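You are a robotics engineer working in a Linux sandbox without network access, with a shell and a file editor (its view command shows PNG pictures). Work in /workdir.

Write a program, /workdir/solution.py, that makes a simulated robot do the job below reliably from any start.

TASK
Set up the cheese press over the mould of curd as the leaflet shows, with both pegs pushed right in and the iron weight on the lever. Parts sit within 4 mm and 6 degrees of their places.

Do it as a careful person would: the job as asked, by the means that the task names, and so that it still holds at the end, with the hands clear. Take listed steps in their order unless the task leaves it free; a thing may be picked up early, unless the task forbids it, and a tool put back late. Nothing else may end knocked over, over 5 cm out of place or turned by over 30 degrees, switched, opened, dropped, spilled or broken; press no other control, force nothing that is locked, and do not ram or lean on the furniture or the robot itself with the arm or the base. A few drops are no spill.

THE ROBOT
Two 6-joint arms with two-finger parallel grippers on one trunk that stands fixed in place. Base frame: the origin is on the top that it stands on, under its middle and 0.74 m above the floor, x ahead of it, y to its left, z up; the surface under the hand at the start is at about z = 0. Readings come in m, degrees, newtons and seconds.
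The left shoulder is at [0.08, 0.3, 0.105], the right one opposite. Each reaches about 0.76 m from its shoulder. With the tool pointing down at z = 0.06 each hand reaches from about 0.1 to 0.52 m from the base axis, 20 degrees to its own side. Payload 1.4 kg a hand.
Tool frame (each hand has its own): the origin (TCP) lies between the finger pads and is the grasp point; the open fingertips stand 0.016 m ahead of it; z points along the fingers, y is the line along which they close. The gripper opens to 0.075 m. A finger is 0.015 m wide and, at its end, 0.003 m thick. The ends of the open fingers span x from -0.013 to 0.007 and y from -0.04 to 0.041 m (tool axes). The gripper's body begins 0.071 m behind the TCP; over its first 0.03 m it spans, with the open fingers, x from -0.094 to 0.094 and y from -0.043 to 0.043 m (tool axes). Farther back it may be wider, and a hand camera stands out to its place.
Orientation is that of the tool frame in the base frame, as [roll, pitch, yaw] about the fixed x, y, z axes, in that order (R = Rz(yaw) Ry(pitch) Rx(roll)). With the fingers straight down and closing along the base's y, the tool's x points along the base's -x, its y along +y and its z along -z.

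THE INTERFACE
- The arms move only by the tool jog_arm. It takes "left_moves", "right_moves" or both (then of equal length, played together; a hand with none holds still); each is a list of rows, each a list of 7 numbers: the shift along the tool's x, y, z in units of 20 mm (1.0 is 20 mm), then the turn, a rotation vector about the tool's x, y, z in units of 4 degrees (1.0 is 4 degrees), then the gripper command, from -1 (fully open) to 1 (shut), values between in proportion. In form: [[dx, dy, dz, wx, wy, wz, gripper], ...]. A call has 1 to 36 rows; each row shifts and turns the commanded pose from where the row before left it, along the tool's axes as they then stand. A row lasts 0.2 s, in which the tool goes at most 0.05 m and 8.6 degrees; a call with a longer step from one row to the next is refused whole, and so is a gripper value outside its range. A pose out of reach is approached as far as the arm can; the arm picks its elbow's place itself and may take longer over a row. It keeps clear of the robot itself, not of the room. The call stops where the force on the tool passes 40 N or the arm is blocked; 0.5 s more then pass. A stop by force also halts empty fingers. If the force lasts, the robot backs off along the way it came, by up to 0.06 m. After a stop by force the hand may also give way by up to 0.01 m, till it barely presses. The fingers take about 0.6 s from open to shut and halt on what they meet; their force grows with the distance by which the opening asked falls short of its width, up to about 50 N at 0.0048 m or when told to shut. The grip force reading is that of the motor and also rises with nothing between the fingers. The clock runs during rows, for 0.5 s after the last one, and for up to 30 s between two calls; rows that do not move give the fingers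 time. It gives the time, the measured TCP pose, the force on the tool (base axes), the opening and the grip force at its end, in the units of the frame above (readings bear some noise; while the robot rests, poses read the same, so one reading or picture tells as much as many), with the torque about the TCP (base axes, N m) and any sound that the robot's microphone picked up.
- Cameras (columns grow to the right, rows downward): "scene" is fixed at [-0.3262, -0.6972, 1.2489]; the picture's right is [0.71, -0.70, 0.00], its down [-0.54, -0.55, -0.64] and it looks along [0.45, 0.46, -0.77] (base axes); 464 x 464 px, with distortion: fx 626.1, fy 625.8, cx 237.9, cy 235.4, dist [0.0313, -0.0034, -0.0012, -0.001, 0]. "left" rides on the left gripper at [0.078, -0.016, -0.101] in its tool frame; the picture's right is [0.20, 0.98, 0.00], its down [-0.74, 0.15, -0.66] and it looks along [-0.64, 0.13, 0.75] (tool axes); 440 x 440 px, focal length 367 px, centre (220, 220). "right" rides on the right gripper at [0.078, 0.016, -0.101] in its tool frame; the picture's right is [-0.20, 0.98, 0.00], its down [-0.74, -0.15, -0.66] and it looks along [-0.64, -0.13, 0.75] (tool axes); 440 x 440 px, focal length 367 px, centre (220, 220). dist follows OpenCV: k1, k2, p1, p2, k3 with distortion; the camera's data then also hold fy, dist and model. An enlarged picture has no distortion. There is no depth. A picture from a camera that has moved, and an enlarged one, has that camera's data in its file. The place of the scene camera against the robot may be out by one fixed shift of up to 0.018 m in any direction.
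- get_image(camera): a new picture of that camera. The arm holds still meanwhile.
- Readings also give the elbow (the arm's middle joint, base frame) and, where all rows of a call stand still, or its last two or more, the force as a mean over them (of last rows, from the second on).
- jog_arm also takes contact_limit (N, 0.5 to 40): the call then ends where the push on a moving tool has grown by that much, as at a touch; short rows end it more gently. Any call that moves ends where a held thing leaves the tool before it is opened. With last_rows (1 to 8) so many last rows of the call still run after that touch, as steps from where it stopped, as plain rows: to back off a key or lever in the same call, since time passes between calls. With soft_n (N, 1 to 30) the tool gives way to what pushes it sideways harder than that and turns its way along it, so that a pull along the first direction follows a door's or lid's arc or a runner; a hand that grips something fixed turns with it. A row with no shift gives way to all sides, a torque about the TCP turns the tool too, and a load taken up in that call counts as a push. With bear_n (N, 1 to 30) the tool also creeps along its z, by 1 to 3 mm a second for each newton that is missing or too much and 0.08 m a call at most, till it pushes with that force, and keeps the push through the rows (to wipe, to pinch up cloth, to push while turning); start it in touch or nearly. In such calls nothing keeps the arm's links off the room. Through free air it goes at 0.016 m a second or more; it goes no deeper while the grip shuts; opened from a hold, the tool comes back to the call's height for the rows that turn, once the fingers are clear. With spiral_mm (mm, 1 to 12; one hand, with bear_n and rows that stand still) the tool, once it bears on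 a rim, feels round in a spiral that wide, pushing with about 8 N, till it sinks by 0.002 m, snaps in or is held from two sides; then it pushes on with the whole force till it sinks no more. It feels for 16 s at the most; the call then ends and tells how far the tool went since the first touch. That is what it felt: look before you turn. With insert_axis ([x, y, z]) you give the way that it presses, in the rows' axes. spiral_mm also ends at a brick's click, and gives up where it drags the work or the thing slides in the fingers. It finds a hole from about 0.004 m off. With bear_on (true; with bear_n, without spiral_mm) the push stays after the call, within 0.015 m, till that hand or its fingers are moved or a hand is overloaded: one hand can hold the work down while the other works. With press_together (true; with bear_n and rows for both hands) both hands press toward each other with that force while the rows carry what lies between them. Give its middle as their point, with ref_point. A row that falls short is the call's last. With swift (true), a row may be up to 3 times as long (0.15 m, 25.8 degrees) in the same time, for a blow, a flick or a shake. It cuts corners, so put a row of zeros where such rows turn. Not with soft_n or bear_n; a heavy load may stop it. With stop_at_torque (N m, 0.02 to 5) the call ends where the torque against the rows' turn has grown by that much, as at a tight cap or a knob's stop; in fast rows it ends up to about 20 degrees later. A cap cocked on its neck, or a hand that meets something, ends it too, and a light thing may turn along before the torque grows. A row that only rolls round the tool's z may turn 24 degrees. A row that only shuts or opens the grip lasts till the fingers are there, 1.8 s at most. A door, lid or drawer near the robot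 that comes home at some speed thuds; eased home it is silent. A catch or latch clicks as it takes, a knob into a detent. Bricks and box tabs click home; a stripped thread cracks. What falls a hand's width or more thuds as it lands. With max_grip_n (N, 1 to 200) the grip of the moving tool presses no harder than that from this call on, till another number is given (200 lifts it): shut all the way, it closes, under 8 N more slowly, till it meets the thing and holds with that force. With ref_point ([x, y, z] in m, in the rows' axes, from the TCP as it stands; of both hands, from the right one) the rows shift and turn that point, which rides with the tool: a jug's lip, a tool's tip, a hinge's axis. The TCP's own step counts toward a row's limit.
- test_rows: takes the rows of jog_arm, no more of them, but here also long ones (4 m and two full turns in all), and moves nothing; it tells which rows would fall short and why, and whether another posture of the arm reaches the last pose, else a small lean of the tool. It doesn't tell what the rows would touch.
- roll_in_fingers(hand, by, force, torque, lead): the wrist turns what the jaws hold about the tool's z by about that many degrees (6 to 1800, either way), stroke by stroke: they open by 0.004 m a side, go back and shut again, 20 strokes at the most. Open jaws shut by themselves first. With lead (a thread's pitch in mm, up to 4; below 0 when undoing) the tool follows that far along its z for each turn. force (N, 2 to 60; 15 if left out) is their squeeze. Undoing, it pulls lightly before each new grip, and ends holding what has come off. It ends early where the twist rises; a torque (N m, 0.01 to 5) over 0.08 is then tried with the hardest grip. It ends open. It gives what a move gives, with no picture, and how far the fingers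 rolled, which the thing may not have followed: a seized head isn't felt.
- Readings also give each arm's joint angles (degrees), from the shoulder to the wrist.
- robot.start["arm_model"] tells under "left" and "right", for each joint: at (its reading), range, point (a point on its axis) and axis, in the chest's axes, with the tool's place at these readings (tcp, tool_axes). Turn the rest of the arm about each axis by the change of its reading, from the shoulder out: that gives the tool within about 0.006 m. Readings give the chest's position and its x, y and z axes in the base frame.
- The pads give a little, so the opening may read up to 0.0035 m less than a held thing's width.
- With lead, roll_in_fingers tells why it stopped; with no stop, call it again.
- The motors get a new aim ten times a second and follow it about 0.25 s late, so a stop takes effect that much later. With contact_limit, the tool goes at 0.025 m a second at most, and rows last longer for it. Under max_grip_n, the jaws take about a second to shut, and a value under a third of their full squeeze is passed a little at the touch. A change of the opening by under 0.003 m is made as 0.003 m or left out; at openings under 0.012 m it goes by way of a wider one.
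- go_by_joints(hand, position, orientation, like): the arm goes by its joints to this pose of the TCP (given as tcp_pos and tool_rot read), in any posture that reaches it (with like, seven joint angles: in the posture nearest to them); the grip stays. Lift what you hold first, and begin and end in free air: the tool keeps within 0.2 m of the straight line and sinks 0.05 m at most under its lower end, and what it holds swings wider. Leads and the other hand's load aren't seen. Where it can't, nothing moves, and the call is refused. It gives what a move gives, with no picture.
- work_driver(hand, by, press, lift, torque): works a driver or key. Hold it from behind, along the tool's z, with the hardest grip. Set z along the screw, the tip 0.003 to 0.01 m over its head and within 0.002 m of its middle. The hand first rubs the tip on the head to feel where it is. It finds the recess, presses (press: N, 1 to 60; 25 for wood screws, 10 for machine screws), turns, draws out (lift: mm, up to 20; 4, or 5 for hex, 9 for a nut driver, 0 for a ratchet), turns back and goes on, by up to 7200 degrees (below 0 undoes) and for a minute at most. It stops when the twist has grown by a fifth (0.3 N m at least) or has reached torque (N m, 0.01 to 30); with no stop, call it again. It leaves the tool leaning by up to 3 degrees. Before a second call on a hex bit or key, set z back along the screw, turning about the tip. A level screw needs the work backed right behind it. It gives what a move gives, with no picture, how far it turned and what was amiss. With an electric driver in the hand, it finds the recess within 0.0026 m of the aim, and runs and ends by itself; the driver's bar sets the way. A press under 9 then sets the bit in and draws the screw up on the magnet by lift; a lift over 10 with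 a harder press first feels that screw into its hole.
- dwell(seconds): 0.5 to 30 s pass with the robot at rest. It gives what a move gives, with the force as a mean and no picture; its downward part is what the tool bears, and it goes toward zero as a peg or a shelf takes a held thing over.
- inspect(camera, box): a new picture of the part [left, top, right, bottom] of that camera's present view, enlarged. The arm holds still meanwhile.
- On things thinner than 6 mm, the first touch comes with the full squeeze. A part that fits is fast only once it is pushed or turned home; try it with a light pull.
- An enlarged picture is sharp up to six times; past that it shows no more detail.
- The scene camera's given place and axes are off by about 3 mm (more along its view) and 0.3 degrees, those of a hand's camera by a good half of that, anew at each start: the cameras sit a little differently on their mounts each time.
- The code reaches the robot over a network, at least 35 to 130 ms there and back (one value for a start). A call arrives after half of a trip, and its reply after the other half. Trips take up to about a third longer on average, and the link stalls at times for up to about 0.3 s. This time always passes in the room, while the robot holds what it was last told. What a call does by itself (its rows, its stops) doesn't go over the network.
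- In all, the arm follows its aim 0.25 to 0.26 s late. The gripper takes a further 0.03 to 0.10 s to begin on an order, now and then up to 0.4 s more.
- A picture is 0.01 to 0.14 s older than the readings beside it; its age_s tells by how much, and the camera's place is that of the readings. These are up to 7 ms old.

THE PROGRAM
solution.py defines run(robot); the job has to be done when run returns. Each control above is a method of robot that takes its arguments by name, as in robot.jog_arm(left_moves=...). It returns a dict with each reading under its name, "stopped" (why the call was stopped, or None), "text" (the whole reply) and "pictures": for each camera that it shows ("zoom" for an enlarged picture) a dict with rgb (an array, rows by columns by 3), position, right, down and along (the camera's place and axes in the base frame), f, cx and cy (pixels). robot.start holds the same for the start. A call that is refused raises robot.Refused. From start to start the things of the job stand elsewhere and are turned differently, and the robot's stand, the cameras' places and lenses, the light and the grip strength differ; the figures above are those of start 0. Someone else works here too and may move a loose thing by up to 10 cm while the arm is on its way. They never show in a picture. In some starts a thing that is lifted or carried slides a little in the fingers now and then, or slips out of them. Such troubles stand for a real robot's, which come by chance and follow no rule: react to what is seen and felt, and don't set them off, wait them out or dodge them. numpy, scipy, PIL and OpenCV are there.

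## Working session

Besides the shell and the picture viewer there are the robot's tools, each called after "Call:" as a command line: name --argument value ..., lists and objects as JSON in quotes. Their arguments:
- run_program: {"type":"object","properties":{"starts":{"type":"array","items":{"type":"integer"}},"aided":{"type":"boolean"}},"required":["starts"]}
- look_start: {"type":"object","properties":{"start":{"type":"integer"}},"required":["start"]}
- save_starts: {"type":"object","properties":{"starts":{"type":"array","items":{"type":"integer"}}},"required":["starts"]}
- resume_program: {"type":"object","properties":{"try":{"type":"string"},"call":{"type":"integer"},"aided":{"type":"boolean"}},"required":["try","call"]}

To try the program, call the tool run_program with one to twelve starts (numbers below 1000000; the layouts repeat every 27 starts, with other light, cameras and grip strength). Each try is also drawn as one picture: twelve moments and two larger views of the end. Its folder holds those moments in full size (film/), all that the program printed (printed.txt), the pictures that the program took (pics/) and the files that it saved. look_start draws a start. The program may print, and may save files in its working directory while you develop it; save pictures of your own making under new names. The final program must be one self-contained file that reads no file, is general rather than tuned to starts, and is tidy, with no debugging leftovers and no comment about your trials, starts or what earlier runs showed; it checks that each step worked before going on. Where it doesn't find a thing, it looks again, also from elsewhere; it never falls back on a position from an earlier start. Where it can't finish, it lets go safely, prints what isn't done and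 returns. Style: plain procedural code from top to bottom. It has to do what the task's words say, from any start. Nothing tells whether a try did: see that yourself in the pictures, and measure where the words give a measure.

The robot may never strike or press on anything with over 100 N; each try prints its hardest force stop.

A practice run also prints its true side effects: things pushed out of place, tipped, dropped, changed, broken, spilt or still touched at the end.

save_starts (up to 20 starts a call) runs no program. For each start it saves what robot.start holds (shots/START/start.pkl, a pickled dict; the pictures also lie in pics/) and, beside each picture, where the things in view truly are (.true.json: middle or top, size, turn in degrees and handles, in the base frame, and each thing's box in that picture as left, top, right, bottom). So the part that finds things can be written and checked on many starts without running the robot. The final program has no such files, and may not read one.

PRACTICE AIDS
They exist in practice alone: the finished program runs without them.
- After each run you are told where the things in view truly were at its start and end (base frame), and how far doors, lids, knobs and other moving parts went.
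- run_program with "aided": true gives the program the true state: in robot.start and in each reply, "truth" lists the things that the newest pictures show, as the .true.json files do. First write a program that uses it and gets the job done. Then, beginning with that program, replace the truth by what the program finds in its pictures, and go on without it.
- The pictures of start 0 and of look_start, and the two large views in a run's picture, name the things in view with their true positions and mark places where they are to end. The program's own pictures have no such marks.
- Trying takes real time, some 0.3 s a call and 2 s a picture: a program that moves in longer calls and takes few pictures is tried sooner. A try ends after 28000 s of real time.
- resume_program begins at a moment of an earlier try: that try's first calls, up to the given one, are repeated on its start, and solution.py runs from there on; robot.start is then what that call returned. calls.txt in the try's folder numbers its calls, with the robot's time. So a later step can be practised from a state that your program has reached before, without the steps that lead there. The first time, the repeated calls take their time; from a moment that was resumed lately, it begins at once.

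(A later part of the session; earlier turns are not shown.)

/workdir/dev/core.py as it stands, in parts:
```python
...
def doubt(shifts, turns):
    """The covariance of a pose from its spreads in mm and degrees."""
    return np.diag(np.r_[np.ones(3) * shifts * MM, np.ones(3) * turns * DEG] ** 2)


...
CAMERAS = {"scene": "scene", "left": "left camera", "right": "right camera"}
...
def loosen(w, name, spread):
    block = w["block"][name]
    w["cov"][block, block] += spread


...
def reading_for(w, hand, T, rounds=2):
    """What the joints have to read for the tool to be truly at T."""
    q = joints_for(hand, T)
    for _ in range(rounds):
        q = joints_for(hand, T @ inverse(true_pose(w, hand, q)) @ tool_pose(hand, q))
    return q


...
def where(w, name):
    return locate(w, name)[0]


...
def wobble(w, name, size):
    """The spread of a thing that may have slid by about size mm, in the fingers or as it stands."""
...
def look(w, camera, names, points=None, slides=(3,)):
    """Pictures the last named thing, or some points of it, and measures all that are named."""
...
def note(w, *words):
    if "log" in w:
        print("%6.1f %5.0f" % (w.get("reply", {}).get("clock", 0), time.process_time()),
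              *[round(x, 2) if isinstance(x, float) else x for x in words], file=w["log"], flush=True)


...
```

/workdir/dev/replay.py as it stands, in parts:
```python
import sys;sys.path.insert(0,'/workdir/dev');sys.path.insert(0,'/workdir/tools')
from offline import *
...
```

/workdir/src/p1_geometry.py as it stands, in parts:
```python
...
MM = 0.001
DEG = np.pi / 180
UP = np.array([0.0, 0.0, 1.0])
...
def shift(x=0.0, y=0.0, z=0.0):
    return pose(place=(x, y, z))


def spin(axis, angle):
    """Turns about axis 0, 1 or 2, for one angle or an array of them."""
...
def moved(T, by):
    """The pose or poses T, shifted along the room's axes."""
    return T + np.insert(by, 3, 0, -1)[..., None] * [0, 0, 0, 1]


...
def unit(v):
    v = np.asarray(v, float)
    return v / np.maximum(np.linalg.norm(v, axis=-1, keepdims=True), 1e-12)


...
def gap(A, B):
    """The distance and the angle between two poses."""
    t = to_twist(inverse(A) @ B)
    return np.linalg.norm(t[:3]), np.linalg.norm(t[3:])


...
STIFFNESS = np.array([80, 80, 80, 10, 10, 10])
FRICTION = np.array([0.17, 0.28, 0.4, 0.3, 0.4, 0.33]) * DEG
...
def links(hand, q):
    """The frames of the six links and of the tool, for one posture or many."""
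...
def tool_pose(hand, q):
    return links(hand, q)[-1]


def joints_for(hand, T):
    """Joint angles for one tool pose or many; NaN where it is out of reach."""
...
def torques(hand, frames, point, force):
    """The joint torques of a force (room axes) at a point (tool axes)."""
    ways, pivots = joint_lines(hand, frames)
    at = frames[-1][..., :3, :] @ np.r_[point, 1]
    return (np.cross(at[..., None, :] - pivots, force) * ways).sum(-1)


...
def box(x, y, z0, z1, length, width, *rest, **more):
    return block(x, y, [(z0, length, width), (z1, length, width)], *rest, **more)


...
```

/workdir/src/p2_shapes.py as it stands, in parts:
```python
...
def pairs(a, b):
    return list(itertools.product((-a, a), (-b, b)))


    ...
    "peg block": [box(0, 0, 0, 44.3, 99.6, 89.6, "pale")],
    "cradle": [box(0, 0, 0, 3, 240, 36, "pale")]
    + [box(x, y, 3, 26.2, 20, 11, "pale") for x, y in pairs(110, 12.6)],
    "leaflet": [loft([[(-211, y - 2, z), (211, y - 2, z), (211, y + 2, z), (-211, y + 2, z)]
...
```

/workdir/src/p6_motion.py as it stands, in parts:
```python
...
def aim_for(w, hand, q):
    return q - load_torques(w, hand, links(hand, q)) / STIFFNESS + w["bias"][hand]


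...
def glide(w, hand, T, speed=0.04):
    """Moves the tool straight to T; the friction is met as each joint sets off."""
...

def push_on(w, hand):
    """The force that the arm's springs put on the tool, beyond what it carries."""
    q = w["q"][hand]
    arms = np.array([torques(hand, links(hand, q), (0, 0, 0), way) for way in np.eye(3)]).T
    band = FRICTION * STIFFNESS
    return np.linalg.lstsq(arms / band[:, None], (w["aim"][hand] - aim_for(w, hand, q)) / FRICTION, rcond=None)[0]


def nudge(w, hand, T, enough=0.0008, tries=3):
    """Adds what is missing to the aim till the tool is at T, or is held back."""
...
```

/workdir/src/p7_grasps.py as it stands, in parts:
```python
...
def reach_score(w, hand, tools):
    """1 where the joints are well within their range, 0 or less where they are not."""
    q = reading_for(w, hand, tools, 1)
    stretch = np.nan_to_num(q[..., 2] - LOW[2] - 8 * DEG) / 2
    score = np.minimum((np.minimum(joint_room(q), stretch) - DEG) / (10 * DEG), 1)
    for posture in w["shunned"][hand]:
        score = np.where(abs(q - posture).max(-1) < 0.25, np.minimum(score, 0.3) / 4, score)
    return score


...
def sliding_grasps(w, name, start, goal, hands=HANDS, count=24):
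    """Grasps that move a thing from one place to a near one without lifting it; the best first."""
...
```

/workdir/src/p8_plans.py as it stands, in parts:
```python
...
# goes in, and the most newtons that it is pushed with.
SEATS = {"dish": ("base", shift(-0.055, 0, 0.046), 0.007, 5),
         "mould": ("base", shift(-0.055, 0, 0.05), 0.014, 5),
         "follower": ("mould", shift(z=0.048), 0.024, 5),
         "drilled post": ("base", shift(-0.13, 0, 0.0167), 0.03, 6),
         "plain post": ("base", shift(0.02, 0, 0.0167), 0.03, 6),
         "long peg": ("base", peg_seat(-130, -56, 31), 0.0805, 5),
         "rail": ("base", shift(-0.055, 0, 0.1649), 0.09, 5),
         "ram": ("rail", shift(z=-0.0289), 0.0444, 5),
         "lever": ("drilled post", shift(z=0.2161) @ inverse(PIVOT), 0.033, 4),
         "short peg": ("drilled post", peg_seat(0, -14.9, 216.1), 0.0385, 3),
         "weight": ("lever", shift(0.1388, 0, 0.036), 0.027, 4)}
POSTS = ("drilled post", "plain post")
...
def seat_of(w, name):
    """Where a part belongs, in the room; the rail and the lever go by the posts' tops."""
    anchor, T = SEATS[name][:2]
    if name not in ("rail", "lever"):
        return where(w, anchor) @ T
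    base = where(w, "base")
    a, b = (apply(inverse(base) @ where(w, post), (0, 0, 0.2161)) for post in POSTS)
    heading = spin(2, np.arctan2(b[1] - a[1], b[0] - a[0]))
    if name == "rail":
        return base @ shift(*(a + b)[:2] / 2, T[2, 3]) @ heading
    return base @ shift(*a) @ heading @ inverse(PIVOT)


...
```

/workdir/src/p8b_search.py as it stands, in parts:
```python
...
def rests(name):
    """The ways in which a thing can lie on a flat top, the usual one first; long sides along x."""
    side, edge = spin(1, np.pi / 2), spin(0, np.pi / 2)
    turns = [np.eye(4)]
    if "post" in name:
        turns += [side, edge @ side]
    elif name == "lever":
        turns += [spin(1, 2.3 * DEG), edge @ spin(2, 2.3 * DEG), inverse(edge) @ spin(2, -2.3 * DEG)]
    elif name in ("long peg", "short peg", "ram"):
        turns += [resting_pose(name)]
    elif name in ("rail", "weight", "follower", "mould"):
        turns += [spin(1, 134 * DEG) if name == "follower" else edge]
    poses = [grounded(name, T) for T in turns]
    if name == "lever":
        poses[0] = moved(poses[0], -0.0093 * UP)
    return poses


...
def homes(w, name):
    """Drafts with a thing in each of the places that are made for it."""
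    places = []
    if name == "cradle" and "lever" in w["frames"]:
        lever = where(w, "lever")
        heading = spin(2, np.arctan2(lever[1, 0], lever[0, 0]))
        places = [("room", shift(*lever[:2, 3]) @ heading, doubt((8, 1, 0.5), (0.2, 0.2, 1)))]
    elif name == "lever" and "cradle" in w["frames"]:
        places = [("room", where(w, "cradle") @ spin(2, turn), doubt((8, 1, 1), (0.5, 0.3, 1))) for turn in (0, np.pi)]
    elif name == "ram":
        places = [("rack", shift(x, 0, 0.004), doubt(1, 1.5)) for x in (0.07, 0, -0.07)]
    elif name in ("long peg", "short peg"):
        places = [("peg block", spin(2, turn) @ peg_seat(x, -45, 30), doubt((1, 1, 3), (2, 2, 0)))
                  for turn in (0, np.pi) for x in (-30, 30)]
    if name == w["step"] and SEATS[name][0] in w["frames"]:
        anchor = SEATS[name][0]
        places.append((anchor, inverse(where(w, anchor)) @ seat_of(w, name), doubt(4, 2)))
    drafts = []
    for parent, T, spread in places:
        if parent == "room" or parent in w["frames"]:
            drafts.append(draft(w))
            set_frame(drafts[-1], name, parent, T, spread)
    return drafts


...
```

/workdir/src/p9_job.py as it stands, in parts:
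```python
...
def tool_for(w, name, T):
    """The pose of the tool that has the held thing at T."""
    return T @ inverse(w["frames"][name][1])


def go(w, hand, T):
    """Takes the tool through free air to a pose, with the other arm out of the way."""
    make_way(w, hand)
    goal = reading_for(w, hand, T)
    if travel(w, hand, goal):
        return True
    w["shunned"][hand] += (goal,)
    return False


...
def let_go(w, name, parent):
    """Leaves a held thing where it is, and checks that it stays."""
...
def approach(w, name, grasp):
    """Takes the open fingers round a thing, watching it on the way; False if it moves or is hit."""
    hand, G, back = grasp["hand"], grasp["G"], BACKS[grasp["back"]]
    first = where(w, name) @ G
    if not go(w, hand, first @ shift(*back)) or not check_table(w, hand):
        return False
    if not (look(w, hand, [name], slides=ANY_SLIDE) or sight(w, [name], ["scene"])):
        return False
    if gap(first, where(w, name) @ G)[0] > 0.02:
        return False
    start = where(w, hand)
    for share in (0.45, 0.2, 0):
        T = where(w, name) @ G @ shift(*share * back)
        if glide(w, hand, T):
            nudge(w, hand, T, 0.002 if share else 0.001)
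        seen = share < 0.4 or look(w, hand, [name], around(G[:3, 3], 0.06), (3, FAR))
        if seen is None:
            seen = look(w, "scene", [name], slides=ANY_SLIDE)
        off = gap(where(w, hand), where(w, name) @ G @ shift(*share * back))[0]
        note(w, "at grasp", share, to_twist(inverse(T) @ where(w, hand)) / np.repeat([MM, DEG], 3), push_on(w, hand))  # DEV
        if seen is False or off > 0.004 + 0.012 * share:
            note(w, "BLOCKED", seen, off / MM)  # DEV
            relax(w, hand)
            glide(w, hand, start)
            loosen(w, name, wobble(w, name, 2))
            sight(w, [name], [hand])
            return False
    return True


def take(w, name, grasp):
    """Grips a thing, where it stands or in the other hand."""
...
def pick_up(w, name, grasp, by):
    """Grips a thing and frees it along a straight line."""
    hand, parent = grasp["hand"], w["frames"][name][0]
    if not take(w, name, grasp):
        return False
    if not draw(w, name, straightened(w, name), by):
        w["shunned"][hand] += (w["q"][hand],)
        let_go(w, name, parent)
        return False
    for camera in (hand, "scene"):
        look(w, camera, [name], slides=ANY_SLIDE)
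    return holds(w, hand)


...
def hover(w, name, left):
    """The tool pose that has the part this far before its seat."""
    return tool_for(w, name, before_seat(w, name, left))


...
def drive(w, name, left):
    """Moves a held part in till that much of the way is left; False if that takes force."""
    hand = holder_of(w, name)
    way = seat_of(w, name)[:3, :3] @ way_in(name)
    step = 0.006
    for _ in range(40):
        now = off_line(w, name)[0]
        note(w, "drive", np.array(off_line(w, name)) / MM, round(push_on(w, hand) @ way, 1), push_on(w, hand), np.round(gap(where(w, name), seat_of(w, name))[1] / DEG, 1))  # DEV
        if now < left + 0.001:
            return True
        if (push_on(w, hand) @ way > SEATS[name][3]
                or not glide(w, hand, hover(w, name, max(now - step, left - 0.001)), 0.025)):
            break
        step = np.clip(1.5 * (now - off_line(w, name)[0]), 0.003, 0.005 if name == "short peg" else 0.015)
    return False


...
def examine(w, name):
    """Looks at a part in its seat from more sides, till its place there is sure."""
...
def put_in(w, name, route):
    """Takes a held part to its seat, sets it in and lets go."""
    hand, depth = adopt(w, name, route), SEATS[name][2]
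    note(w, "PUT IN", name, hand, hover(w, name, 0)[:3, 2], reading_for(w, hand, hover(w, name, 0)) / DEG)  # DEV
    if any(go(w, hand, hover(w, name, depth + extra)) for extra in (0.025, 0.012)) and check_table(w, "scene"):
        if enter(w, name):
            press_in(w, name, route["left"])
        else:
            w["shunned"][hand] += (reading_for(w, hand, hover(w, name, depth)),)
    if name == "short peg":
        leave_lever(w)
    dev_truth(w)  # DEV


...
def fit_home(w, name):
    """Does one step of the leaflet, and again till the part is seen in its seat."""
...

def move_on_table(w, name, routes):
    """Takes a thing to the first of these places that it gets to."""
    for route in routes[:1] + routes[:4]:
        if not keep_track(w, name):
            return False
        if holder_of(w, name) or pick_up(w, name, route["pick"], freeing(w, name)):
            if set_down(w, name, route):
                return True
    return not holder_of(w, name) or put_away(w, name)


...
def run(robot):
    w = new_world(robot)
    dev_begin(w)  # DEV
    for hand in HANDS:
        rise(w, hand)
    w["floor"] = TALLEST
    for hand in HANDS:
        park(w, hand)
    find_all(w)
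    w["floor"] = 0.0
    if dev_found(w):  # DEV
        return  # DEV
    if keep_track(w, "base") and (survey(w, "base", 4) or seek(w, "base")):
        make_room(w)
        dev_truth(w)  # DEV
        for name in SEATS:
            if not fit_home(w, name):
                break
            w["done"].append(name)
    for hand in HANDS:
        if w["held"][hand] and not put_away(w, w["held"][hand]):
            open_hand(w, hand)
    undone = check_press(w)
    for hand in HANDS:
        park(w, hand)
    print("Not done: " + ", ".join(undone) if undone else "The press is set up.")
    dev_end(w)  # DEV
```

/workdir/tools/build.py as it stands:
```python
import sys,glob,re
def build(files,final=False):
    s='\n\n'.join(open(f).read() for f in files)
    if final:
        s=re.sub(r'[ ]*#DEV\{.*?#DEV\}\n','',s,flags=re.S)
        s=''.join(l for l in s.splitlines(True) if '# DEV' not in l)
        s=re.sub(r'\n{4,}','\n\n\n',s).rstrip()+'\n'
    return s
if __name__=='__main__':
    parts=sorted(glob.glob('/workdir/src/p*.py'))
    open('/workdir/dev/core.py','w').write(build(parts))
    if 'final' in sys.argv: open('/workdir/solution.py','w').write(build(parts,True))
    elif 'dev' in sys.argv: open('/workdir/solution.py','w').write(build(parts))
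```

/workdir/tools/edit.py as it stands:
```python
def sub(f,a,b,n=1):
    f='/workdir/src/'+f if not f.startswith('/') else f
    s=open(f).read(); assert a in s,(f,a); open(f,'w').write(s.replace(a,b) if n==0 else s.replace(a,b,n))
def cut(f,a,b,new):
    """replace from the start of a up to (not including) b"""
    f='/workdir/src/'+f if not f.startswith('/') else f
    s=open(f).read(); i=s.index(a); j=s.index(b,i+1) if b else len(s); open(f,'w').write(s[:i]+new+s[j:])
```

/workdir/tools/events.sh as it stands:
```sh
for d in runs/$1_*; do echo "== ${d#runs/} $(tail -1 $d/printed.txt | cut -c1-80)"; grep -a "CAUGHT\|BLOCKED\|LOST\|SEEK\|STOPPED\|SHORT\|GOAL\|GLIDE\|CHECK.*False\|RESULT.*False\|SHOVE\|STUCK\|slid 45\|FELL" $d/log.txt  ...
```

```bash
cd /workdir && cp -r src bak/src_2130 && cat > /tmp/e1.py <<'EOF'
import sys
sys.path.insert(0,'/workdir/tools')
from edit import sub,cut
# 1 lever rest
sub('p8b_search.py','moved(poses[0], -0.0093 * UP)','moved(poses[0], 0.0052 * UP)')
sub('p8b_search.py','''        places = [("room", where(w, "cradle") @ spin(2, turn), doubt((8, 1, 1), (0.5, 0.3, 1))) for turn in (0, np.pi)]''',
'''        places = [("room", where(w, "cradle") @ spin(2, turn) @ rests(name)[0], doubt((8, 1, 1), (0.5, 0.3, 1)))
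                  for turn in (0, np.pi)]''')
sub('p2_shapes.py','''    "cradle": [box(0, 0, 0, 3, 240, 36, "pale")]
    + [box(x, y, 3, 26.2, 20, 11, "pale") for x, y in pairs(110, 12.6)],''','''    "cradle": [box(0, 0, 0, 4.2, 240, 36, "pale")]
    + [box(x, y, 4.2, 27.4, 20, 11, "pale") for x, y in pairs(110, 12.6)],''')
# 2 shun
sub('p7_grasps.py','''        score = np.where(abs(q - posture).max(-1) < 0.25, np.minimum(score, 0.3) / 4, score)
    return score
''','''        score = np.where(abs(q - posture).max(-1) < 0.25, 0.3 * score, score)
    return score


def shun(w, hand, posture, times=2):
    """Makes the postures near one that has failed less likely to be chosen."""
    w["shunned"][hand] += (posture,) * times
''')
sub('p9_job.py','''    w["shunned"][hand] += (goal,)
''','''    shun(w, hand, goal)
''')
sub('p9_job.py','''        w["shunned"][hand] += (w["q"][hand],)
''','''        shun(w, hand, w["q"][hand])
''')
sub('p9_job.py','''            w["shunned"][hand] += (reading_for(w, hand, hover(w, name, depth)),)
''','''            shun(w, hand, reading_for(w, hand, hover(w, name, depth)))
''')
sub('p9_job.py','''            nudge(w, hand, T, 0.002 if share else 0.001)
''','''            nudge(w, hand, T, *((0.002, 3) if share else (0.001, 5)))
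''')
sub('p9_job.py','''        if seen is False or off > 0.004 + 0.012 * share:
            note(w, "BLOCKED", seen, off / MM)  # DEV
''','''        if seen is False or off > 0.0045 + 0.012 * share:
            note(w, "BLOCKED", seen, off / MM)  # DEV
            if seen and gap(T, where(w, name) @ G @ shift(*share * back))[0] < 0.004:
                shun(w, hand, w["q"][hand], 1 + int(np.linalg.norm(push_on(w, hand)) > 4))
''')
# 3 friction
sub('p6_motion.py','''def push_on(w, hand):
    """The force that the arm's springs put on the tool, beyond what it carries."""
    q = w["q"][hand]
    arms = np.array([torques(hand, links(hand, q), (0, 0, 0), way) for way in np.eye(3)]).T
    band = FRICTION * STIFFNESS
    return np.linalg.lstsq(arms / band[:, None], (w["aim"][hand] - aim_for(w, hand, q)) / FRICTION, rcond=None)[0]
''','''def push_on(w, hand, way=np.zeros(3)):
    """The force that the arm's springs put on the tool, beyond what it takes to carry its load along a way."""
    q = w["q"][hand]
    arms = np.array([torques(hand, links(hand, q), (0, 0, 0), axis) for axis in np.eye(3)]).T
    step = np.nan_to_num(joints_for(hand, moved(tool_pose(hand, q), 0.003 * way)) - q)
    lag = (w["aim"][hand] - aim_for(w, hand, q)) / FRICTION - np.tanh(step / (0.15 * DEG))
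    return np.linalg.lstsq(arms / (FRICTION * STIFFNESS)[:, None], lag, rcond=None)[0]
''')
sub('p9_job.py','''round(push_on(w, hand) @ way, 1), push_on(w, hand), np.round''','''round(push_on(w, hand, way) @ way, 1), push_on(w, hand), np.round''')
sub('p9_job.py','''        if (push_on(w, hand) @ way > SEATS[name][3]''','''        if (push_on(w, hand, way) @ way > SEATS[name][3]''')
sub('p8_plans.py','0.007, 5),','0.007, 4),')
sub('p8_plans.py','0.014, 5),','0.014, 4),')
sub('p8_plans.py','0.024, 5),','0.024, 4),')
sub('p8_plans.py','shift(-0.13, 0, 0.0167), 0.03, 6)','shift(-0.13, 0, 0.0167), 0.03, 5)')
sub('p8_plans.py','shift(0.02, 0, 0.0167), 0.03, 6)','shift(0.02, 0, 0.0167), 0.03, 5)')
sub('p8_plans.py','0.0805, 5),','0.0805, 4),')
sub('p8_plans.py','0.09, 5),','0.09, 4),')
sub('p8_plans.py','0.0444, 5),','0.0444, 4),')
sub('p8_plans.py','0.033, 4),','0.033, 3),')
sub('p8_plans.py','0.0385, 3),','0.0385, 2.5),')
sub('p8_plans.py','0.027, 4)}','0.027, 3)}')
# 4 mould
sub('p9_job.py','''def move_on_table(w, name, routes):''','''def centre_mould(w):
    """The mould has play in the dish: slides it to the middle by the knob of the follower."""
    for _ in range(3):
        loosen(w, "mould", wobble(w, "mould", 2))
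        for camera in CAMERAS:
            look(w, camera, ["base", "mould"])
        examine(w, "mould")
        miss = (seat_of(w, "mould") - where(w, "mould"))[:3, 3] * [1, 1, 0]
        note(w, "CENTRE", miss / MM)  # DEV
        if np.linalg.norm(miss) < 0.0017:
            return
        goal = moved(seat_of(w, "follower"), miss + 0.001 * UP)
        grasps = sliding_grasps(w, "follower", where(w, "follower"), goal)
        if grasps and take(w, "follower", grasps[0]):
            hand = grasps[0]["hand"]
            for T in (moved(goal, 0.0015 * unit(miss)), goal):
                glide(w, hand, tool_for(w, "follower", T), 0.01)
                nudge(w, hand, tool_for(w, "follower", T), 0.0006)
            w["frames"]["mould"] = ("base", moved(w["frames"]["mould"][1], miss @ where(w, "base")[:3, :3]))
            loosen(w, "mould", wobble(w, "mould", 2))
            let_go(w, "follower", "mould")


def move_on_table(w, name, routes):''')
sub('p9_job.py','''            w["done"].append(name)
''','''            w["done"].append(name)
            if name == "follower":
                centre_mould(w)
''')
EOF
python3 /tmp/e1.py && grep -n "def grounded" -A5 src/p8b_search.py; grep -n "def joints_for" -A32 src/p1_geometry.py; grep -n '"lever"' src/p8b_search.py
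```

```text
25:def grounded(name, T):
26-    """A thing's pose, shifted so that it touches the table with its middle over the origin."""
27-    return moved(T, -np.r_[apply(T, MIDDLE[name])[:2], apply(T, CORNERS[name])[:, 2].min()])
28-
29-
30-def rests(name):
124:def joints_for(hand, T):
125-    """Joint angles for one tool pose or many; NaN where it is out of reach."""
126-    s = SIDE[hand]
127-    x, y, z = np.moveaxis(T[..., :3, 3] - T[..., :3, :3] @ TOOL - shoulder(hand), -1, 0)
128-    bearing = np.arctan2(y, x)
129-    L = spin(2, -bearing) @ T
130-    pitch = (np.arctan2(L[..., 0, 2], L[..., 2, 2]) + 1.0) % (2 * np.pi) - 1.0
131-    L = spin(1, -pitch) @ L
132-    swing = np.arctan2(-L[..., 1, 2], L[..., 2, 2])
133-    L = spin(0, -swing) @ L
134-    roll = np.arctan2(L[..., 1, 0], L[..., 0, 0])
135-    out = np.hypot(x, y) - 0.02 - WRIST * np.sin(pitch)
136-    up = z - WRIST * np.cos(pitch)
137-    c = (out ** 2 + up ** 2 - UPPER_ARM ** 2 - FOREARM ** 2) / (2 * UPPER_ARM * FOREARM)
138-    bend = np.arccos(np.where((abs(c) <= 1) & (np.hypot(x, y) > 0.05), c, np.nan))
139-    lean = np.arctan2(out, up) - np.arctan2(FOREARM * np.sin(bend), UPPER_ARM + FOREARM * c)
140-    elbow = bend + CRANK
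141-    return np.stack([-s * bearing, lean, elbow, pitch - lean - elbow,
142-                     np.pi / 2 - s * swing, -s * roll], -1)
143-
144-
145-def joint_lines(hand, frames):
146-    """The directions of the six joints' axes and a point on each."""
147-    s = SIDE[hand]
148-    ways = [sign * F[..., :3, axis] for F, axis, sign in
149-            zip(frames, (2, 1, 1, 1, 0, 2), (-s, 1, 1, 1, -s, -s))]
150-    return np.stack(ways, -2), np.stack([F[..., :3, 3] for F in frames[:6]], -2)
151-
152-
153-def torques(hand, frames, point, force):
154-    """The joint torques of a force (room axes) at a point (tool axes)."""
155-    ways, pivots = joint_lines(hand, frames)
156-    at = frames[-1][..., :3, :] @ np.r_[point, 1]
13:SEARCH_ORDER = ("base", "mould", "leaflet", *POSTS, "peg block", "rack", "lever", "cradle", "rail",
22:RIVALS = {"base": np.pi, "lever": np.pi, "drilled post": np.pi / 2, "plain post": np.pi / 2}
36:    elif name == "lever":
43:    if name == "lever":
216:    if name == "cradle" and "lever" in w["frames"]:
217:        lever = where(w, "lever")
220:    elif name == "lever" and "cradle" in w["frames"]:
```

```bash
cd /workdir && cat > /tmp/e2.py <<'EOF'
import sys
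sys.path.insert(0,'/workdir/tools')
from edit import sub,cut
sub('p9_job.py','''            w["frames"]["mould"] = ("base", moved(w["frames"]["mould"][1], miss @ where(w, "base")[:3, :3]))
            loosen(w, "mould", wobble(w, "mould", 2))
            let_go(w, "follower", "mould")
''','''            parent, T = w["frames"]["mould"]
            w["frames"]["mould"] = (parent, T @ shift(*miss @ where(w, "mould")[:3, :3]))
            loosen(w, "mould", wobble(w, "mould", 2))
            let_go(w, "follower", "mould")
    return fit_home(w, "follower")
''')
sub('p9_job.py','''        if np.linalg.norm(miss) < 0.0017:
            return
''','''        if np.linalg.norm(miss) < 0.0017:
            break
''')
sub('p9_job.py','''            if not fit_home(w, name):
                break
            w["done"].append(name)
            if name == "follower":
                centre_mould(w)
''','''            if not fit_home(w, name) or (name == "follower" and not centre_mould(w)):
                break
            w["done"].append(name)
''')
sub('p8_plans.py','''    anchor, T = SEATS[name][:2]
    if name not in ("rail", "lever"):''','''    anchor, T = SEATS[name][:2]
    if name == "mould" == w["step"] and os.path.exists("/workdir/dev/OFFSET"):  # DEV
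        T = T @ shift(0.002, -0.002)  # DEV
    if name not in ("rail", "lever"):''')
EOF
python3 /tmp/e2.py && touch dev/OFFSET && python3 tools/build.py dev && python3 tools/lint.py solution.py; grep -n "def shift" -A4 src/p1_geometry.py
```

```text
unused local dev_record T
unused: ['dev_place', 'run']
22:def shift(x=0.0, y=0.0, z=0.0):
23-    return pose(place=(x, y, z))
24-
25-
26-def spin(axis, angle):
```

Call:
run_program --starts '[5,20,25,26,1,2]' --aided true

```text
start 5: the program ran to its end; ended at 2511 s after 1931 calls; force stops 0; side effects: none; picture: runs/027_start5/film.png
truly, at the start (base frame, m): cheese press base middle [0.374, -0.11, 0.027], turned -86.0 degrees; whey dish middle [0.189, -0.016, 0.009], turned 162.0 degrees; cheese mould middle [0.464, 0.148, 0.036], turned 150.0 degrees; round follower middle [0.246, 0.149, 0.019], turned -151.0 degrees; drilled post middle [0.206, -0.195, 0.119], turned -152.0 degrees; plain post middle [0.272, -0.57, 0.119], turned 114.0 degrees; guide rail middle [0.247, -0.487, 0.008], turned 168.0 degrees; square ram middle [0.458, -0.5, 0.047], turned -90.0 degrees; press lever middle [0.488, -0.1, 0.038], turned -90.0 degrees; iron weight middle [0.321, 0.245, 0.017], turned 170.0 degrees; long peg middle [0.332, -0.35, 0.03], turned -90.0 degrees; short peg middle [0.311, -0.41, 0.031], turned -90.0 degrees; leaflet middle [0.667, 0.089, 0.133], turned -92.0 degrees
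truly, at the end (base frame, m): cheese press base middle [0.374, -0.11, 0.027], turned -86.0 degrees; whey dish middle [0.371, -0.055, 0.055], turned -160.0 degrees; cheese mould middle [0.372, -0.053, 0.086], turned -91.0 degrees; round follower middle [0.372, -0.052, 0.117], turned -156.0 degrees; drilled post middle [0.366, 0.019, 0.137], turned -86.0 degrees; plain post middle [0.376, -0.131, 0.136], turned -86.0 degrees; guide rail middle [0.371, -0.056, 0.174], turned 94.0 degrees; press lever middle [0.374, -0.114, 0.239], turned -86.0 degrees; iron weight middle [0.383, -0.253, 0.257], turned 110.0 degrees; long peg middle [0.338, 0.018, 0.031], turned -87.0 degrees
The press is set up.

start 20: the program ran to its end; ended at 2032 s after 1514 calls; force stops 0; side effects: none; picture: runs/027_start20/film.png
truly, at the start (base frame, m): cheese press base middle [0.351, -0.038, 0.027], turned -89.0 degrees; whey dish middle [0.085, 0.131, 0.009], turned 63.0 degrees; cheese mould middle [0.442, 0.222, 0.036], turned 150.0 degrees; round follower middle [0.245, 0.241, 0.019], turned -90.0 degrees; drilled post middle [0.401, -0.561, 0.119], turned -56.0 degrees; plain post middle [0.543, -0.265, 0.119], turned -162.0 degrees; guide rail middle [0.223, -0.505, 0.008], turned 80.0 degrees; square ram middle [0.458, -0.45, 0.047], turned -90.0 degrees; press lever middle [0.488, -0.05, 0.038], turned -90.0 degrees; iron weight middle [0.492, 0.329, 0.017], turned 68.0 degrees; long peg middle [0.332, -0.3, 0.03], turned -90.0 degrees; short peg middle [0.311, -0.36, 0.031], turned -90.0 degrees; leaflet middle [0.646, 0.203, 0.133], turned -91.0 degrees
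truly, at the end (base frame, m): cheese press base middle [0.351, -0.038, 0.027], turned -89.0 degrees; whey dish middle [0.351, 0.017, 0.055], turned -70.0 degrees; cheese mould middle [0.349, 0.017, 0.086], turned 134.0 degrees; round follower middle [0.349, 0.016, 0.117], turned -150.0 degrees; drilled post middle [0.348, 0.091, 0.137], turned 91.0 degrees; plain post middle [0.352, -0.059, 0.136], turned -89.0 degrees; guide rail middle [0.35, 0.016, 0.174], turned 91.0 degrees; square ram middle [0.35, 0.016, 0.179], turned -89.0 degrees; press lever middle [0.352, -0.043, 0.239], turned -89.0 degrees; iron weight middle [0.355, -0.182, 0.257], turned 71.0 degrees; short peg middle [0.342, 0.089, 0.234], turned 91.0 degrees
The press is set up.

start 25: the program ran to its end; ended at 1563 s after 632 calls; force stops 0; side effects: none; picture: runs/027_start25/film.png
truly, at the start (base frame, m): cheese press base middle [0.372, -0.178, 0.027], turned -94.0 degrees; whey dish middle [0.165, -0.083, 0.009], turned -84.0 degrees; cheese mould middle [0.37, 0.079, 0.036], turned 80.0 degrees; round follower middle [0.143, 0.113, 0.019], turned 137.0 degrees; drilled post middle [0.349, -0.66, 0.119], turned -110.0 degrees; plain post middle [0.163, -0.329, 0.119], turned -109.0 degrees; guide rail middle [0.151, -0.477, 0.008], turned -168.0 degrees; square ram middle [0.458, -0.55, 0.047], turned -90.0 degrees; press lever middle [0.488, -0.15, 0.038], turned -90.0 degrees; iron weight middle [0.449, 0.216, 0.017], turned 167.0 degrees; long peg middle [0.332, -0.4, 0.03], turned -90.0 degrees; leaflet middle [0.636, 0.12, 0.133], turned -91.0 degrees
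truly, at the end (base frame, m): cheese press base middle [0.372, -0.178, 0.027], turned -94.0 degrees; whey dish middle [0.375, -0.124, 0.055], turned 81.0 degrees; cheese mould middle [0.376, -0.124, 0.086], turned 63.0 degrees; drilled post middle [0.38, -0.048, 0.136], turned -94.0 degrees; plain post middle [0.371, -0.198, 0.136], turned -93.0 degrees; guide rail middle [0.151, -0.477, 0.008], turned -168.0 degrees; square ram middle [0.458, -0.55, 0.047], turned -90.0 degrees; press lever middle [0.488, -0.15, 0.038], turned -90.0 degrees; iron weight middle [0.449, 0.216, 0.017], turned 167.0 degrees; long peg middle [0.327, -0.4, 0.03], turned -89.0 degrees; short peg middle [0.311, -0.46, 0.031], turned -90.0 degrees
Not done: long peg, rail, ram, lever, short peg, weight

start 26: the program ran to its end; ended at 1919 s after 1467 calls; force stops 0; side effects: none; picture: runs/027_start26/film.png
truly, at the start (base frame, m): cheese press base middle [0.346, -0.173, 0.027], turned -81.0 degrees; whey dish middle [0.135, 0.035, 0.009], turned -144.0 degrees; cheese mould middle [0.381, 0.076, 0.036], turned 1.0 degrees; round follower middle [0.29, 0.225, 0.019], turned 82.0 degrees; drilled post middle [0.623, -0.208, 0.119], turned -36.0 degrees; plain post middle [0.548, -0.571, 0.119], turned 171.0 degrees; guide rail middle [0.162, -0.595, 0.008], turned 134.0 degrees; square ram middle [0.458, -0.55, 0.047], turned -90.0 degrees; press lever middle [0.488, -0.15, 0.038], turned -90.0 degrees; iron weight middle [0.408, 0.256, 0.017], turned 54.0 degrees; long peg middle [0.332, -0.4, 0.03], turned -90.0 degrees; short peg middle [0.311, -0.46, 0.031], turned -90.0 degrees; leaflet middle [0.652, 0.089, 0.133], turned -92.0 degrees
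truly, at the end (base frame, m): cheese press base middle [0.346, -0.173, 0.027], turned -81.0 degrees; whey dish middle [0.338, -0.119, 0.055], turned -7.0 degrees; cheese mould middle [0.338, -0.119, 0.086], turned -25.0 degrees; round follower middle [0.338, -0.119, 0.117], turned 35.0 degrees; drilled post middle [0.325, -0.045, 0.136], turned -81.0 degrees; plain post middle [0.349, -0.193, 0.136], turned -81.0 degrees; guide rail middle [0.337, -0.119, 0.173], turned 99.0 degrees; press lever middle [0.347, -0.176, 0.241], turned -81.0 degrees; iron weight middle [0.408, 0.256, 0.017], turned 54.0 degrees; long peg middle [0.299, -0.05, 0.031], turned -80.0 degrees
Not done: drilled post, rail, short peg, weight

start 1: the program ran to its end; ended at 1527 s after 1195 calls; force stops 0; side effects: none; picture: runs/027_start1/film.png
truly, at the start (base frame, m): cheese press base middle [0.365, 0.253, 0.027], turned -84.0 degrees; whey dish middle [0.128, 0.468, 0.009], turned 125.0 degrees; cheese mould middle [0.338, 0.518, 0.036], turned 113.0 degrees; round follower middle [0.179, 0.63, 0.019], turned 160.0 degrees; drilled post middle [0.504, -0.262, 0.119], turned 136.0 degrees; plain post middle [0.547, 0.251, 0.119], turned -22.0 degrees; guide rail middle [0.348, -0.268, 0.008], turned 0.0 degrees; square ram middle [0.458, -0.15, 0.047], turned -90.0 degrees; press lever middle [0.488, 0.25, 0.038], turned -90.0 degrees; iron weight middle [0.397, 0.71, 0.017], turned -10.0 degrees; long peg middle [0.332, 0.0, 0.03], turned -90.0 degrees; short peg middle [0.311, -0.06, 0.031], turned -90.0 degrees; leaflet middle [0.658, 0.512, 0.133], turned -94.0 degrees
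truly, at the end (base frame, m): cheese press base middle [0.255, 0.106, 0.027], turned -168.0 degrees; whey dish middle [0.308, 0.118, 0.055], turned -143.0 degrees; cheese mould middle [0.309, 0.117, 0.086], turned 37.0 degrees; round follower middle [0.309, 0.118, 0.117], turned 56.0 degrees; drilled post middle [0.382, 0.134, 0.137], turned -168.0 degrees; plain post middle [0.235, 0.102, 0.136], turned 12.0 degrees; press lever middle [0.253, 0.105, 0.239], turned -168.0 degrees; iron weight middle [0.117, 0.076, 0.257], turned -145.0 degrees; long peg middle [0.376, 0.16, 0.031], turned -167.0 degrees
The press is set up.

start 2: the program ran to its end; ended at 1856 s after 1411 calls; force stops 0; side effects: none; picture: runs/027_start2/film.png
truly, at the start (base frame, m): cheese press base middle [0.372, -0.225, 0.027], turned -88.0 degrees; whey dish middle [0.2, -0.146, 0.009], turned -127.0 degrees; cheese mould middle [0.317, 0.04, 0.036], turned -68.0 degrees; round follower middle [0.345, 0.226, 0.019], turned -126.0 degrees; drilled post middle [0.555, -0.734, 0.119], turned 8.0 degrees; plain post middle [0.529, -0.572, 0.119], turned -179.0 degrees; guide rail middle [0.193, -0.656, 0.008], turned 151.0 degrees; square ram middle [0.458, -0.65, 0.047], turned -90.0 degrees; press lever middle [0.488, -0.25, 0.038], turned -90.0 degrees; iron weight middle [0.179, 0.081, 0.017], turned -18.0 degrees; long peg middle [0.332, -0.5, 0.03], turned -90.0 degrees; short peg middle [0.311, -0.56, 0.031], turned -90.0 degrees; leaflet middle [0.646, -0.003, 0.133], turned -95.0 degrees
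truly, at the end (base frame, m): cheese press base middle [0.373, -0.225, 0.027], turned -88.0 degrees; whey dish middle [0.37, -0.171, 0.055], turned 52.0 degrees; cheese mould middle [0.37, -0.17, 0.086], turned -96.0 degrees; round follower middle [0.37, -0.169, 0.117], turned -169.0 degrees; drilled post middle [0.369, -0.097, 0.137], turned 92.0 degrees; plain post middle [0.373, -0.246, 0.136], turned -88.0 degrees; guide rail middle [0.372, -0.172, 0.174], turned -88.0 degrees; iron weight middle [0.376, -0.37, 0.257], turned -107.0 degrees; long peg middle [0.343, -0.096, 0.031], turned -89.0 degrees
The press is set up.
```

```bash
cd /workdir; rm -f dev/OFFSET; sh tools/events.sh 027 110 24; grep -a "CENTRE" runs/027_*/log.txt | cut -c6-80
```

```text
== 027_start1 The press is set up.
 821.1 RESULT long peg [ -0.3 0.9 -50. 1. -0.1 -0.1] False; 925.4 SHORT left hand would fall short: row 3 (row 3: joint 6 at its end (1 is at the shoulder); short ; 925.4 SHORT left hand would fall short: row 3 (row 3: joint 6 at its end (1 is at the shoulder); short ; 925.4 SHORT left hand would fall short: row 3 (row 3: joint 6 at its end (1 is at the shoulder); short ;
== 027_start2 The press is set up.
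 134.5 fit 129 left base q0.72 s3.3 n1434 slid 45; 134.5 fit 129 left lever q0.78 s1.7 n636 slid 45;1324.9 CAUGHT short peg;1344.3 CAUGHT short peg;1371.3 CAUGHT short peg;1420.0 GOAL not free right [nan nan nan nan nan nan];1634.9 RESULT short peg [ -0.6 1.4 -10.9 2.1 0.1 -0.2] False;
== 027_start20 The press is set up.
 316.7 STOPPED stopped in row 5 (left hand): the held thing left the tool; the commanded pose is now the; 316.7 LOST mould; 322.2 SEEK mould; 695.7 CAUGHT plain post; 781.3 CAUGHT plain post;1377.1 fit 1105 scene lever q0.72 s1.4 n291 slid 45;1548.4 STUCK short peg;1550.8 STUCK short peg;1553.1 STUCK short peg;1559.0 STUCK short peg;1561.5 STUCK short peg;
== 027_start25 Not done: long peg, rail, ram, lever, short peg, weight
1258.6 GOAL not free left [ 77.6 60.1 60.5 -0.1 100.4 -98.3];
== 027_start26 Not done: drilled post, rail, short peg, weight
 594.8 BLOCKED True 5.89; 894.4 RESULT long peg [ -0.3 1. -48.8 1.1 -0.3 0. ] False;1541.0 fit 1151 left base q0.65 s1.0 n183 slid 45;1548.2 RESULT short peg [-0. 0. 2. 0. 0. 0.] False;1548.2 SEEK short peg;1904.0 CHECK drilled post [39.1 0. -0.8 -0.8 0.3 -1.1] False;1904.0 CHECK rail [-20.3 -1.6 0.3 -0. 0.1 1.2] False;
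== 027_start5 The press is set up.
 315.4 STOPPED stopped in row 7 (left hand): the held thing left the tool; the commanded pose is now the; 315.4 LOST mould; 321.0 SEEK mould; 359.9 SHORT left hand would fall short: row 1 (row 1: joint 4 at its end (1 is at the shoulder); short ; 359.9 SHORT left hand would fall short: row 1 (row 1: joint 4 at its end (1 is at the shoulder); short ; 359.9 SHORT left hand would fall short: row 1 (row 1: joint 4 at its end (1 is at the shoulder); short ; 359.9 SHORT left hand would fall short: row 1 (row 1: joint 4 at its end (1 is at the shoulder); short ; 359.9 SHORT left hand would fall short: row 1 (row 1: joint 4 at its end (1 is at the shoulder); short ; 359.9 SHORT left hand would fall short: row 1 (row 1: joint 4 at its end (1 is at the shoulder); short ; 359.9 SHORT left hand would fall short: row 1 (row 1: joint 4 at its end (1 is at the shoulder); short ; 359.9 SHORT left hand would fall short: row 1 (row 1: joint 4 at its end (1 is at the shoulder); short ; 386.8 SHORT left hand would fall short: row 1 (row 1: joint 4 at its end (1 is at the shoulder); short ; 386.8 SHORT left hand would fall short: row 1 (row 1: joint 4 at its end (1 is at the shoulder); short ; 386.8 SHORT left hand would fall short: row 1 (row 1: joint 4 at its end (1 is at the shoulder); short ; 386.8 SHORT left hand would fall short: row 1 (row 1: joint 4 at its end (1 is at the shoulder); short ; 386.8 SHORT left hand would fall short: row 1 (row 1: joint 4 at its end (1 is at the shoulder); short ; 386.8 SHORT left hand would fall short: row 1 (row 1: joint 4 at its end (1 is at the shoulder); short ; 386.8 SHORT left hand would fall short: row 1 (row 1: joint 4 at its end (1 is at the shoulder); short ; 386.8 SHORT left hand would fall short: row 1 (row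 1: joint 4 at its end (1 is at the shoulder); short ; 386.8 SHORT left hand would fall short: row 1 (row 1: joint 4 at its end (1 is at the shoulder); short ; 386.8 SHORT left hand would fall short: row 1 (row 1: joint 4 at its end (1 is at the shoulder); short ; 386.8 SHORT left hand would fall short: row 1 (row 1: joint 4 at its end (1 is at the shoulder); short ; 386.8 SHORT left hand would fall short: row 1 (row 1: joint 4 at its end (1 is at the shoulder); short ; 386.8 SHORT left hand would fall short: row 1 (row 1: joint 4 at its end (1 is at the shoulder); short ;
027_start1/log.txt: 458.3   247 CENTRE [ 2.3 -1.  -0. ]
027_start1/log.txt: 491.7   249 CENTRE [-1.6  1.9 -0. ]
027_start1/log.txt: 517.3   251 CENTRE [-0.7  0.9 -0. ]
027_start2/log.txt: 369.6   209 CENTRE [ 2.5  2.7 -0. ]
027_start2/log.txt: 407.6   212 CENTRE [ 1.3 -0.1 -0. ]
027_start20/log.txt: 465.6   319 CENTRE [3.7 1.9 0. ]
027_start20/log.txt: 501.7   322 CENTRE [-0.6 -3.4  0. ]
027_start20/log.txt: 531.9   325 CENTRE [ 1.2 -0.   0. ]
027_start25/log.txt: 469.1   225 CENTRE [2.8 3.  0. ]
027_start25/log.txt: 501.5   228 CENTRE [-0.8  0.6  0. ]
027_start26/log.txt: 423.5   253 CENTRE [ 2.2  2.8 -0. ]
027_start26/log.txt: 465.7   256 CENTRE [-1.7  0.4 -0. ]
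027_start26/log.txt: 491.6   258 CENTRE [-0.9  0.3 -0. ]
027_start5/log.txt: 920.2   379 CENTRE [ 1.9  2.5 -0. ]
027_start5/log.txt: 958.7   381 CENTRE [-1.1 -1.2 -0. ]
```

```bash
cd /workdir && awk '/RESULT plain post/{p=1} p{print}' runs/027_start25/log.txt | grep -a -v "   fit\|path\|arrived\|TRUTH" | cut -c1-140 | head -70
```

```text
 725.8   267 RESULT plain post [-0.2  0.2  0.2 -0.3  0.   0.3] True
 725.8   278 ROUTE long peg 0.95 0.05 0.05
 725.8   278 TAKE long peg right [ -0.   -8.8 -19.4] [ 0.3 -0.  -0.9] 0
 743.6   305 ROUTE long peg 0.76 0.05 0.05
 743.6   305 TAKE long peg right [  2.4  -8.8 -26.2] [ 0.5  0.2 -0.8] 0
 743.6   335 ROUTE long peg 0.65 0.05 0.05
 743.6   335 TAKE long peg right [ -0.   -7.6 -20.8] [ 0.5 -0.  -0.9] 4
 743.6   365 ROUTE long peg 0.52 0.05 0.05
 743.6   365 TAKE long peg right [  3.1  -5.3 -22. ] [ 0.6  0.4 -0.7] 0
 743.6   395 ROUTE long peg 0.39 0.05 0.05
 743.6   395 TAKE long peg right [ -2.   -7.3 -20.8] [ 0.5 -0.2 -0.8] 2
 743.6   423 ROUTE long peg 0.39 0.05 0
 743.6   423 TAKE long peg right [  1.6  -5.9 -22. ] [ 0.6  0.2 -0.7] 5
 743.6   489 ROUTE long peg 0.39 0.05 0
 743.6   489 TAKE long peg right [ -0.  -12.  -20.5] [-0. -0. -1.] 2
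 743.6   557 ROUTE long peg 0.38 0.05 0
 743.6   557 TAKE long peg right [ -0.   -1.9 -18.5] [ 0.6 -0.  -0.8] 2
 743.6   624 ROUTE long peg 0.37 0.05 0
 743.6   624 TAKE long peg right [ -3.8  -6.6 -20.8] [ 0.5 -0.4 -0.8] 2
 743.6   690 ROUTE long peg 0.25 0.05 0
 743.6   690 TAKE long peg right [ -2.9 -11.  -22.5] [ 0.2 -0.3 -1. ] 0
 743.6   758 ROUTE long peg 0.24 0.05 0
 743.6   758 TAKE long peg right [ -0.2  -0.9 -18.8] [ 0.8 -0.2 -0.6] 4
 743.6   827 ROUTE long peg 0.23 0.05 0
 743.6   827 TAKE long peg left [ -9.4  -5.4 -11.9] [ 0.2 -0.9 -0.5] 5
 743.6   910 ROUTE long peg 0.17 0.05 0
 743.6   910 TAKE long peg right [ -3.8  -6.6 -27.6] [ 0.6 -0.4 -0.7] 4
 743.6   985 ROUTE long peg 0.1 0.05 0
 743.6   985 TAKE long peg left [ -9.4  -5.4 -13.8] [ 0.3 -0.8 -0.5] 0
1162.0  1020 at grasp 0.45 [-1.3  0.5 -0.6 -0.1  0.2 -0.1] [ 1.2 -1.5 -1.3]
1164.4  1020 at grasp 0.2 [ 0.9 -0.5  1.1 -0.  -0.1 -0. ] [ 0.1 -0.1 -0.3]
1167.2  1020 at grasp 0 [-0.1 -0.6 -0.1  0.1  0.   0. ] [ 0.9 -1.1 -1.4]
1169.2  1020 closed 16.6 51.3
1171.6  1021 lift [ 0.5  0.4  0.8 -0.2  0.  -0.1] [-1.   1.8  1.1] 16.6
1173.4  1021 lift [ 1.1  0.6  0.3 -0.3  0.3 -0. ] [-2.6  4.5  1.1] 16.6
1179.7  1061 ROUTE long peg 0.34 0.04 0
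1179.7  1061 TAKE long peg right [  5.2  -9.  -24.5] [ 0.3  0.5 -0.8] 2
1179.7  1139 ROUTE long peg 0.29 0.04 0
1179.7  1139 TAKE long peg right [  3.8  -6.6 -27.6] [ 0.6  0.4 -0.7] 4
1258.6  1215 ROUTE long peg 0.2 0.04 0
1258.6  1215 TAKE long peg right [ -5.7  -9.9 -22.5] [ 0.2 -0.5 -0.9] 2
1258.6  1273 ROUTE long peg 0.17 0.04 0
1258.6  1273 TAKE long peg right [  2.9 -11.  -22.5] [ 0.2  0.3 -1. ] 0
1258.6  1329 ROUTE long peg 0.14 0.04 0
1258.6  1329 TAKE long peg right [ -0.  -10.5 -16. ] [-0.  0. -1.] 0
1258.6  1390 ROUTE long peg 0.14 0.04 0
1258.6  1390 TAKE long peg right [ -0.   -2.8 -18.1] [ 0.5  0.  -0.9] 1
1258.6  1452 ROUTE long peg 0.11 0.04 0
1258.6  1452 TAKE long peg right [ -0.  -10.5 -16. ] [-0.  0. -1.] 3
1258.6  1516 ROUTE long peg 0.1 0.04 0
1258.6  1516 TAKE long peg right [ -2.5  -9.5 -17.8] [ 0.2 -0.2 -1. ] 0
1258.6  1581 ROUTE long peg 0.09 0.04 0
1258.6  1581 TAKE long peg right [ -0.7  -2.7 -18.1] [ 0.5 -0.2 -0.8] 2
1258.6  1649 ROUTE long peg 0.09 0.04 0
1258.6  1649 TAKE long peg left [ -9.4  -5.4 -13.8] [ 0.3 -0.8 -0.5] 5
1258.6  1667 GOAL not free left [ 77.6  60.1  60.5  -0.1 100.4 -98.3]
1258.6  1667 EXAMINE plain post [0.3 0.3] 1.97
1258.6  1668 watch right ['base', 'plain post'] 40 1.97 [1.5 1.6 1.7]
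1523.8  1684 EXAMINE plain post [0.3 0.1] 0.71
1523.8  1685 watch left ['base', 'plain post'] 40 0.71 [0.7 0.7 0.7]
1537.5  1686 EXAMINE plain post [0.3 0.2] 0.39
1537.5  1686 EXAMINE plain post [0.3 0.2] 0.39
1537.5  1686 EXAMINE drilled post [0.1 0.2] 1.28
1537.5  1687 watch left ['base', 'drilled post'] 40 1.28 [0.8 0.8 0.8]
1551.2  1688 EXAMINE drilled post [0.4 0.3] 0.42
1551.2  1688 EXAMINE drilled post [0.4 0.3] 0.42
1551.2  1688 EXAMINE drilled post [0.4 0.3] 0.42
1551.2  1688 EXAMINE follower [0.3 0.5] 0.36
1551.2  1688 EXAMINE follower [0.3 0.5] 0.36
1551.2  1688 EXAMINE follower [0.3 0.5] 0.36
```

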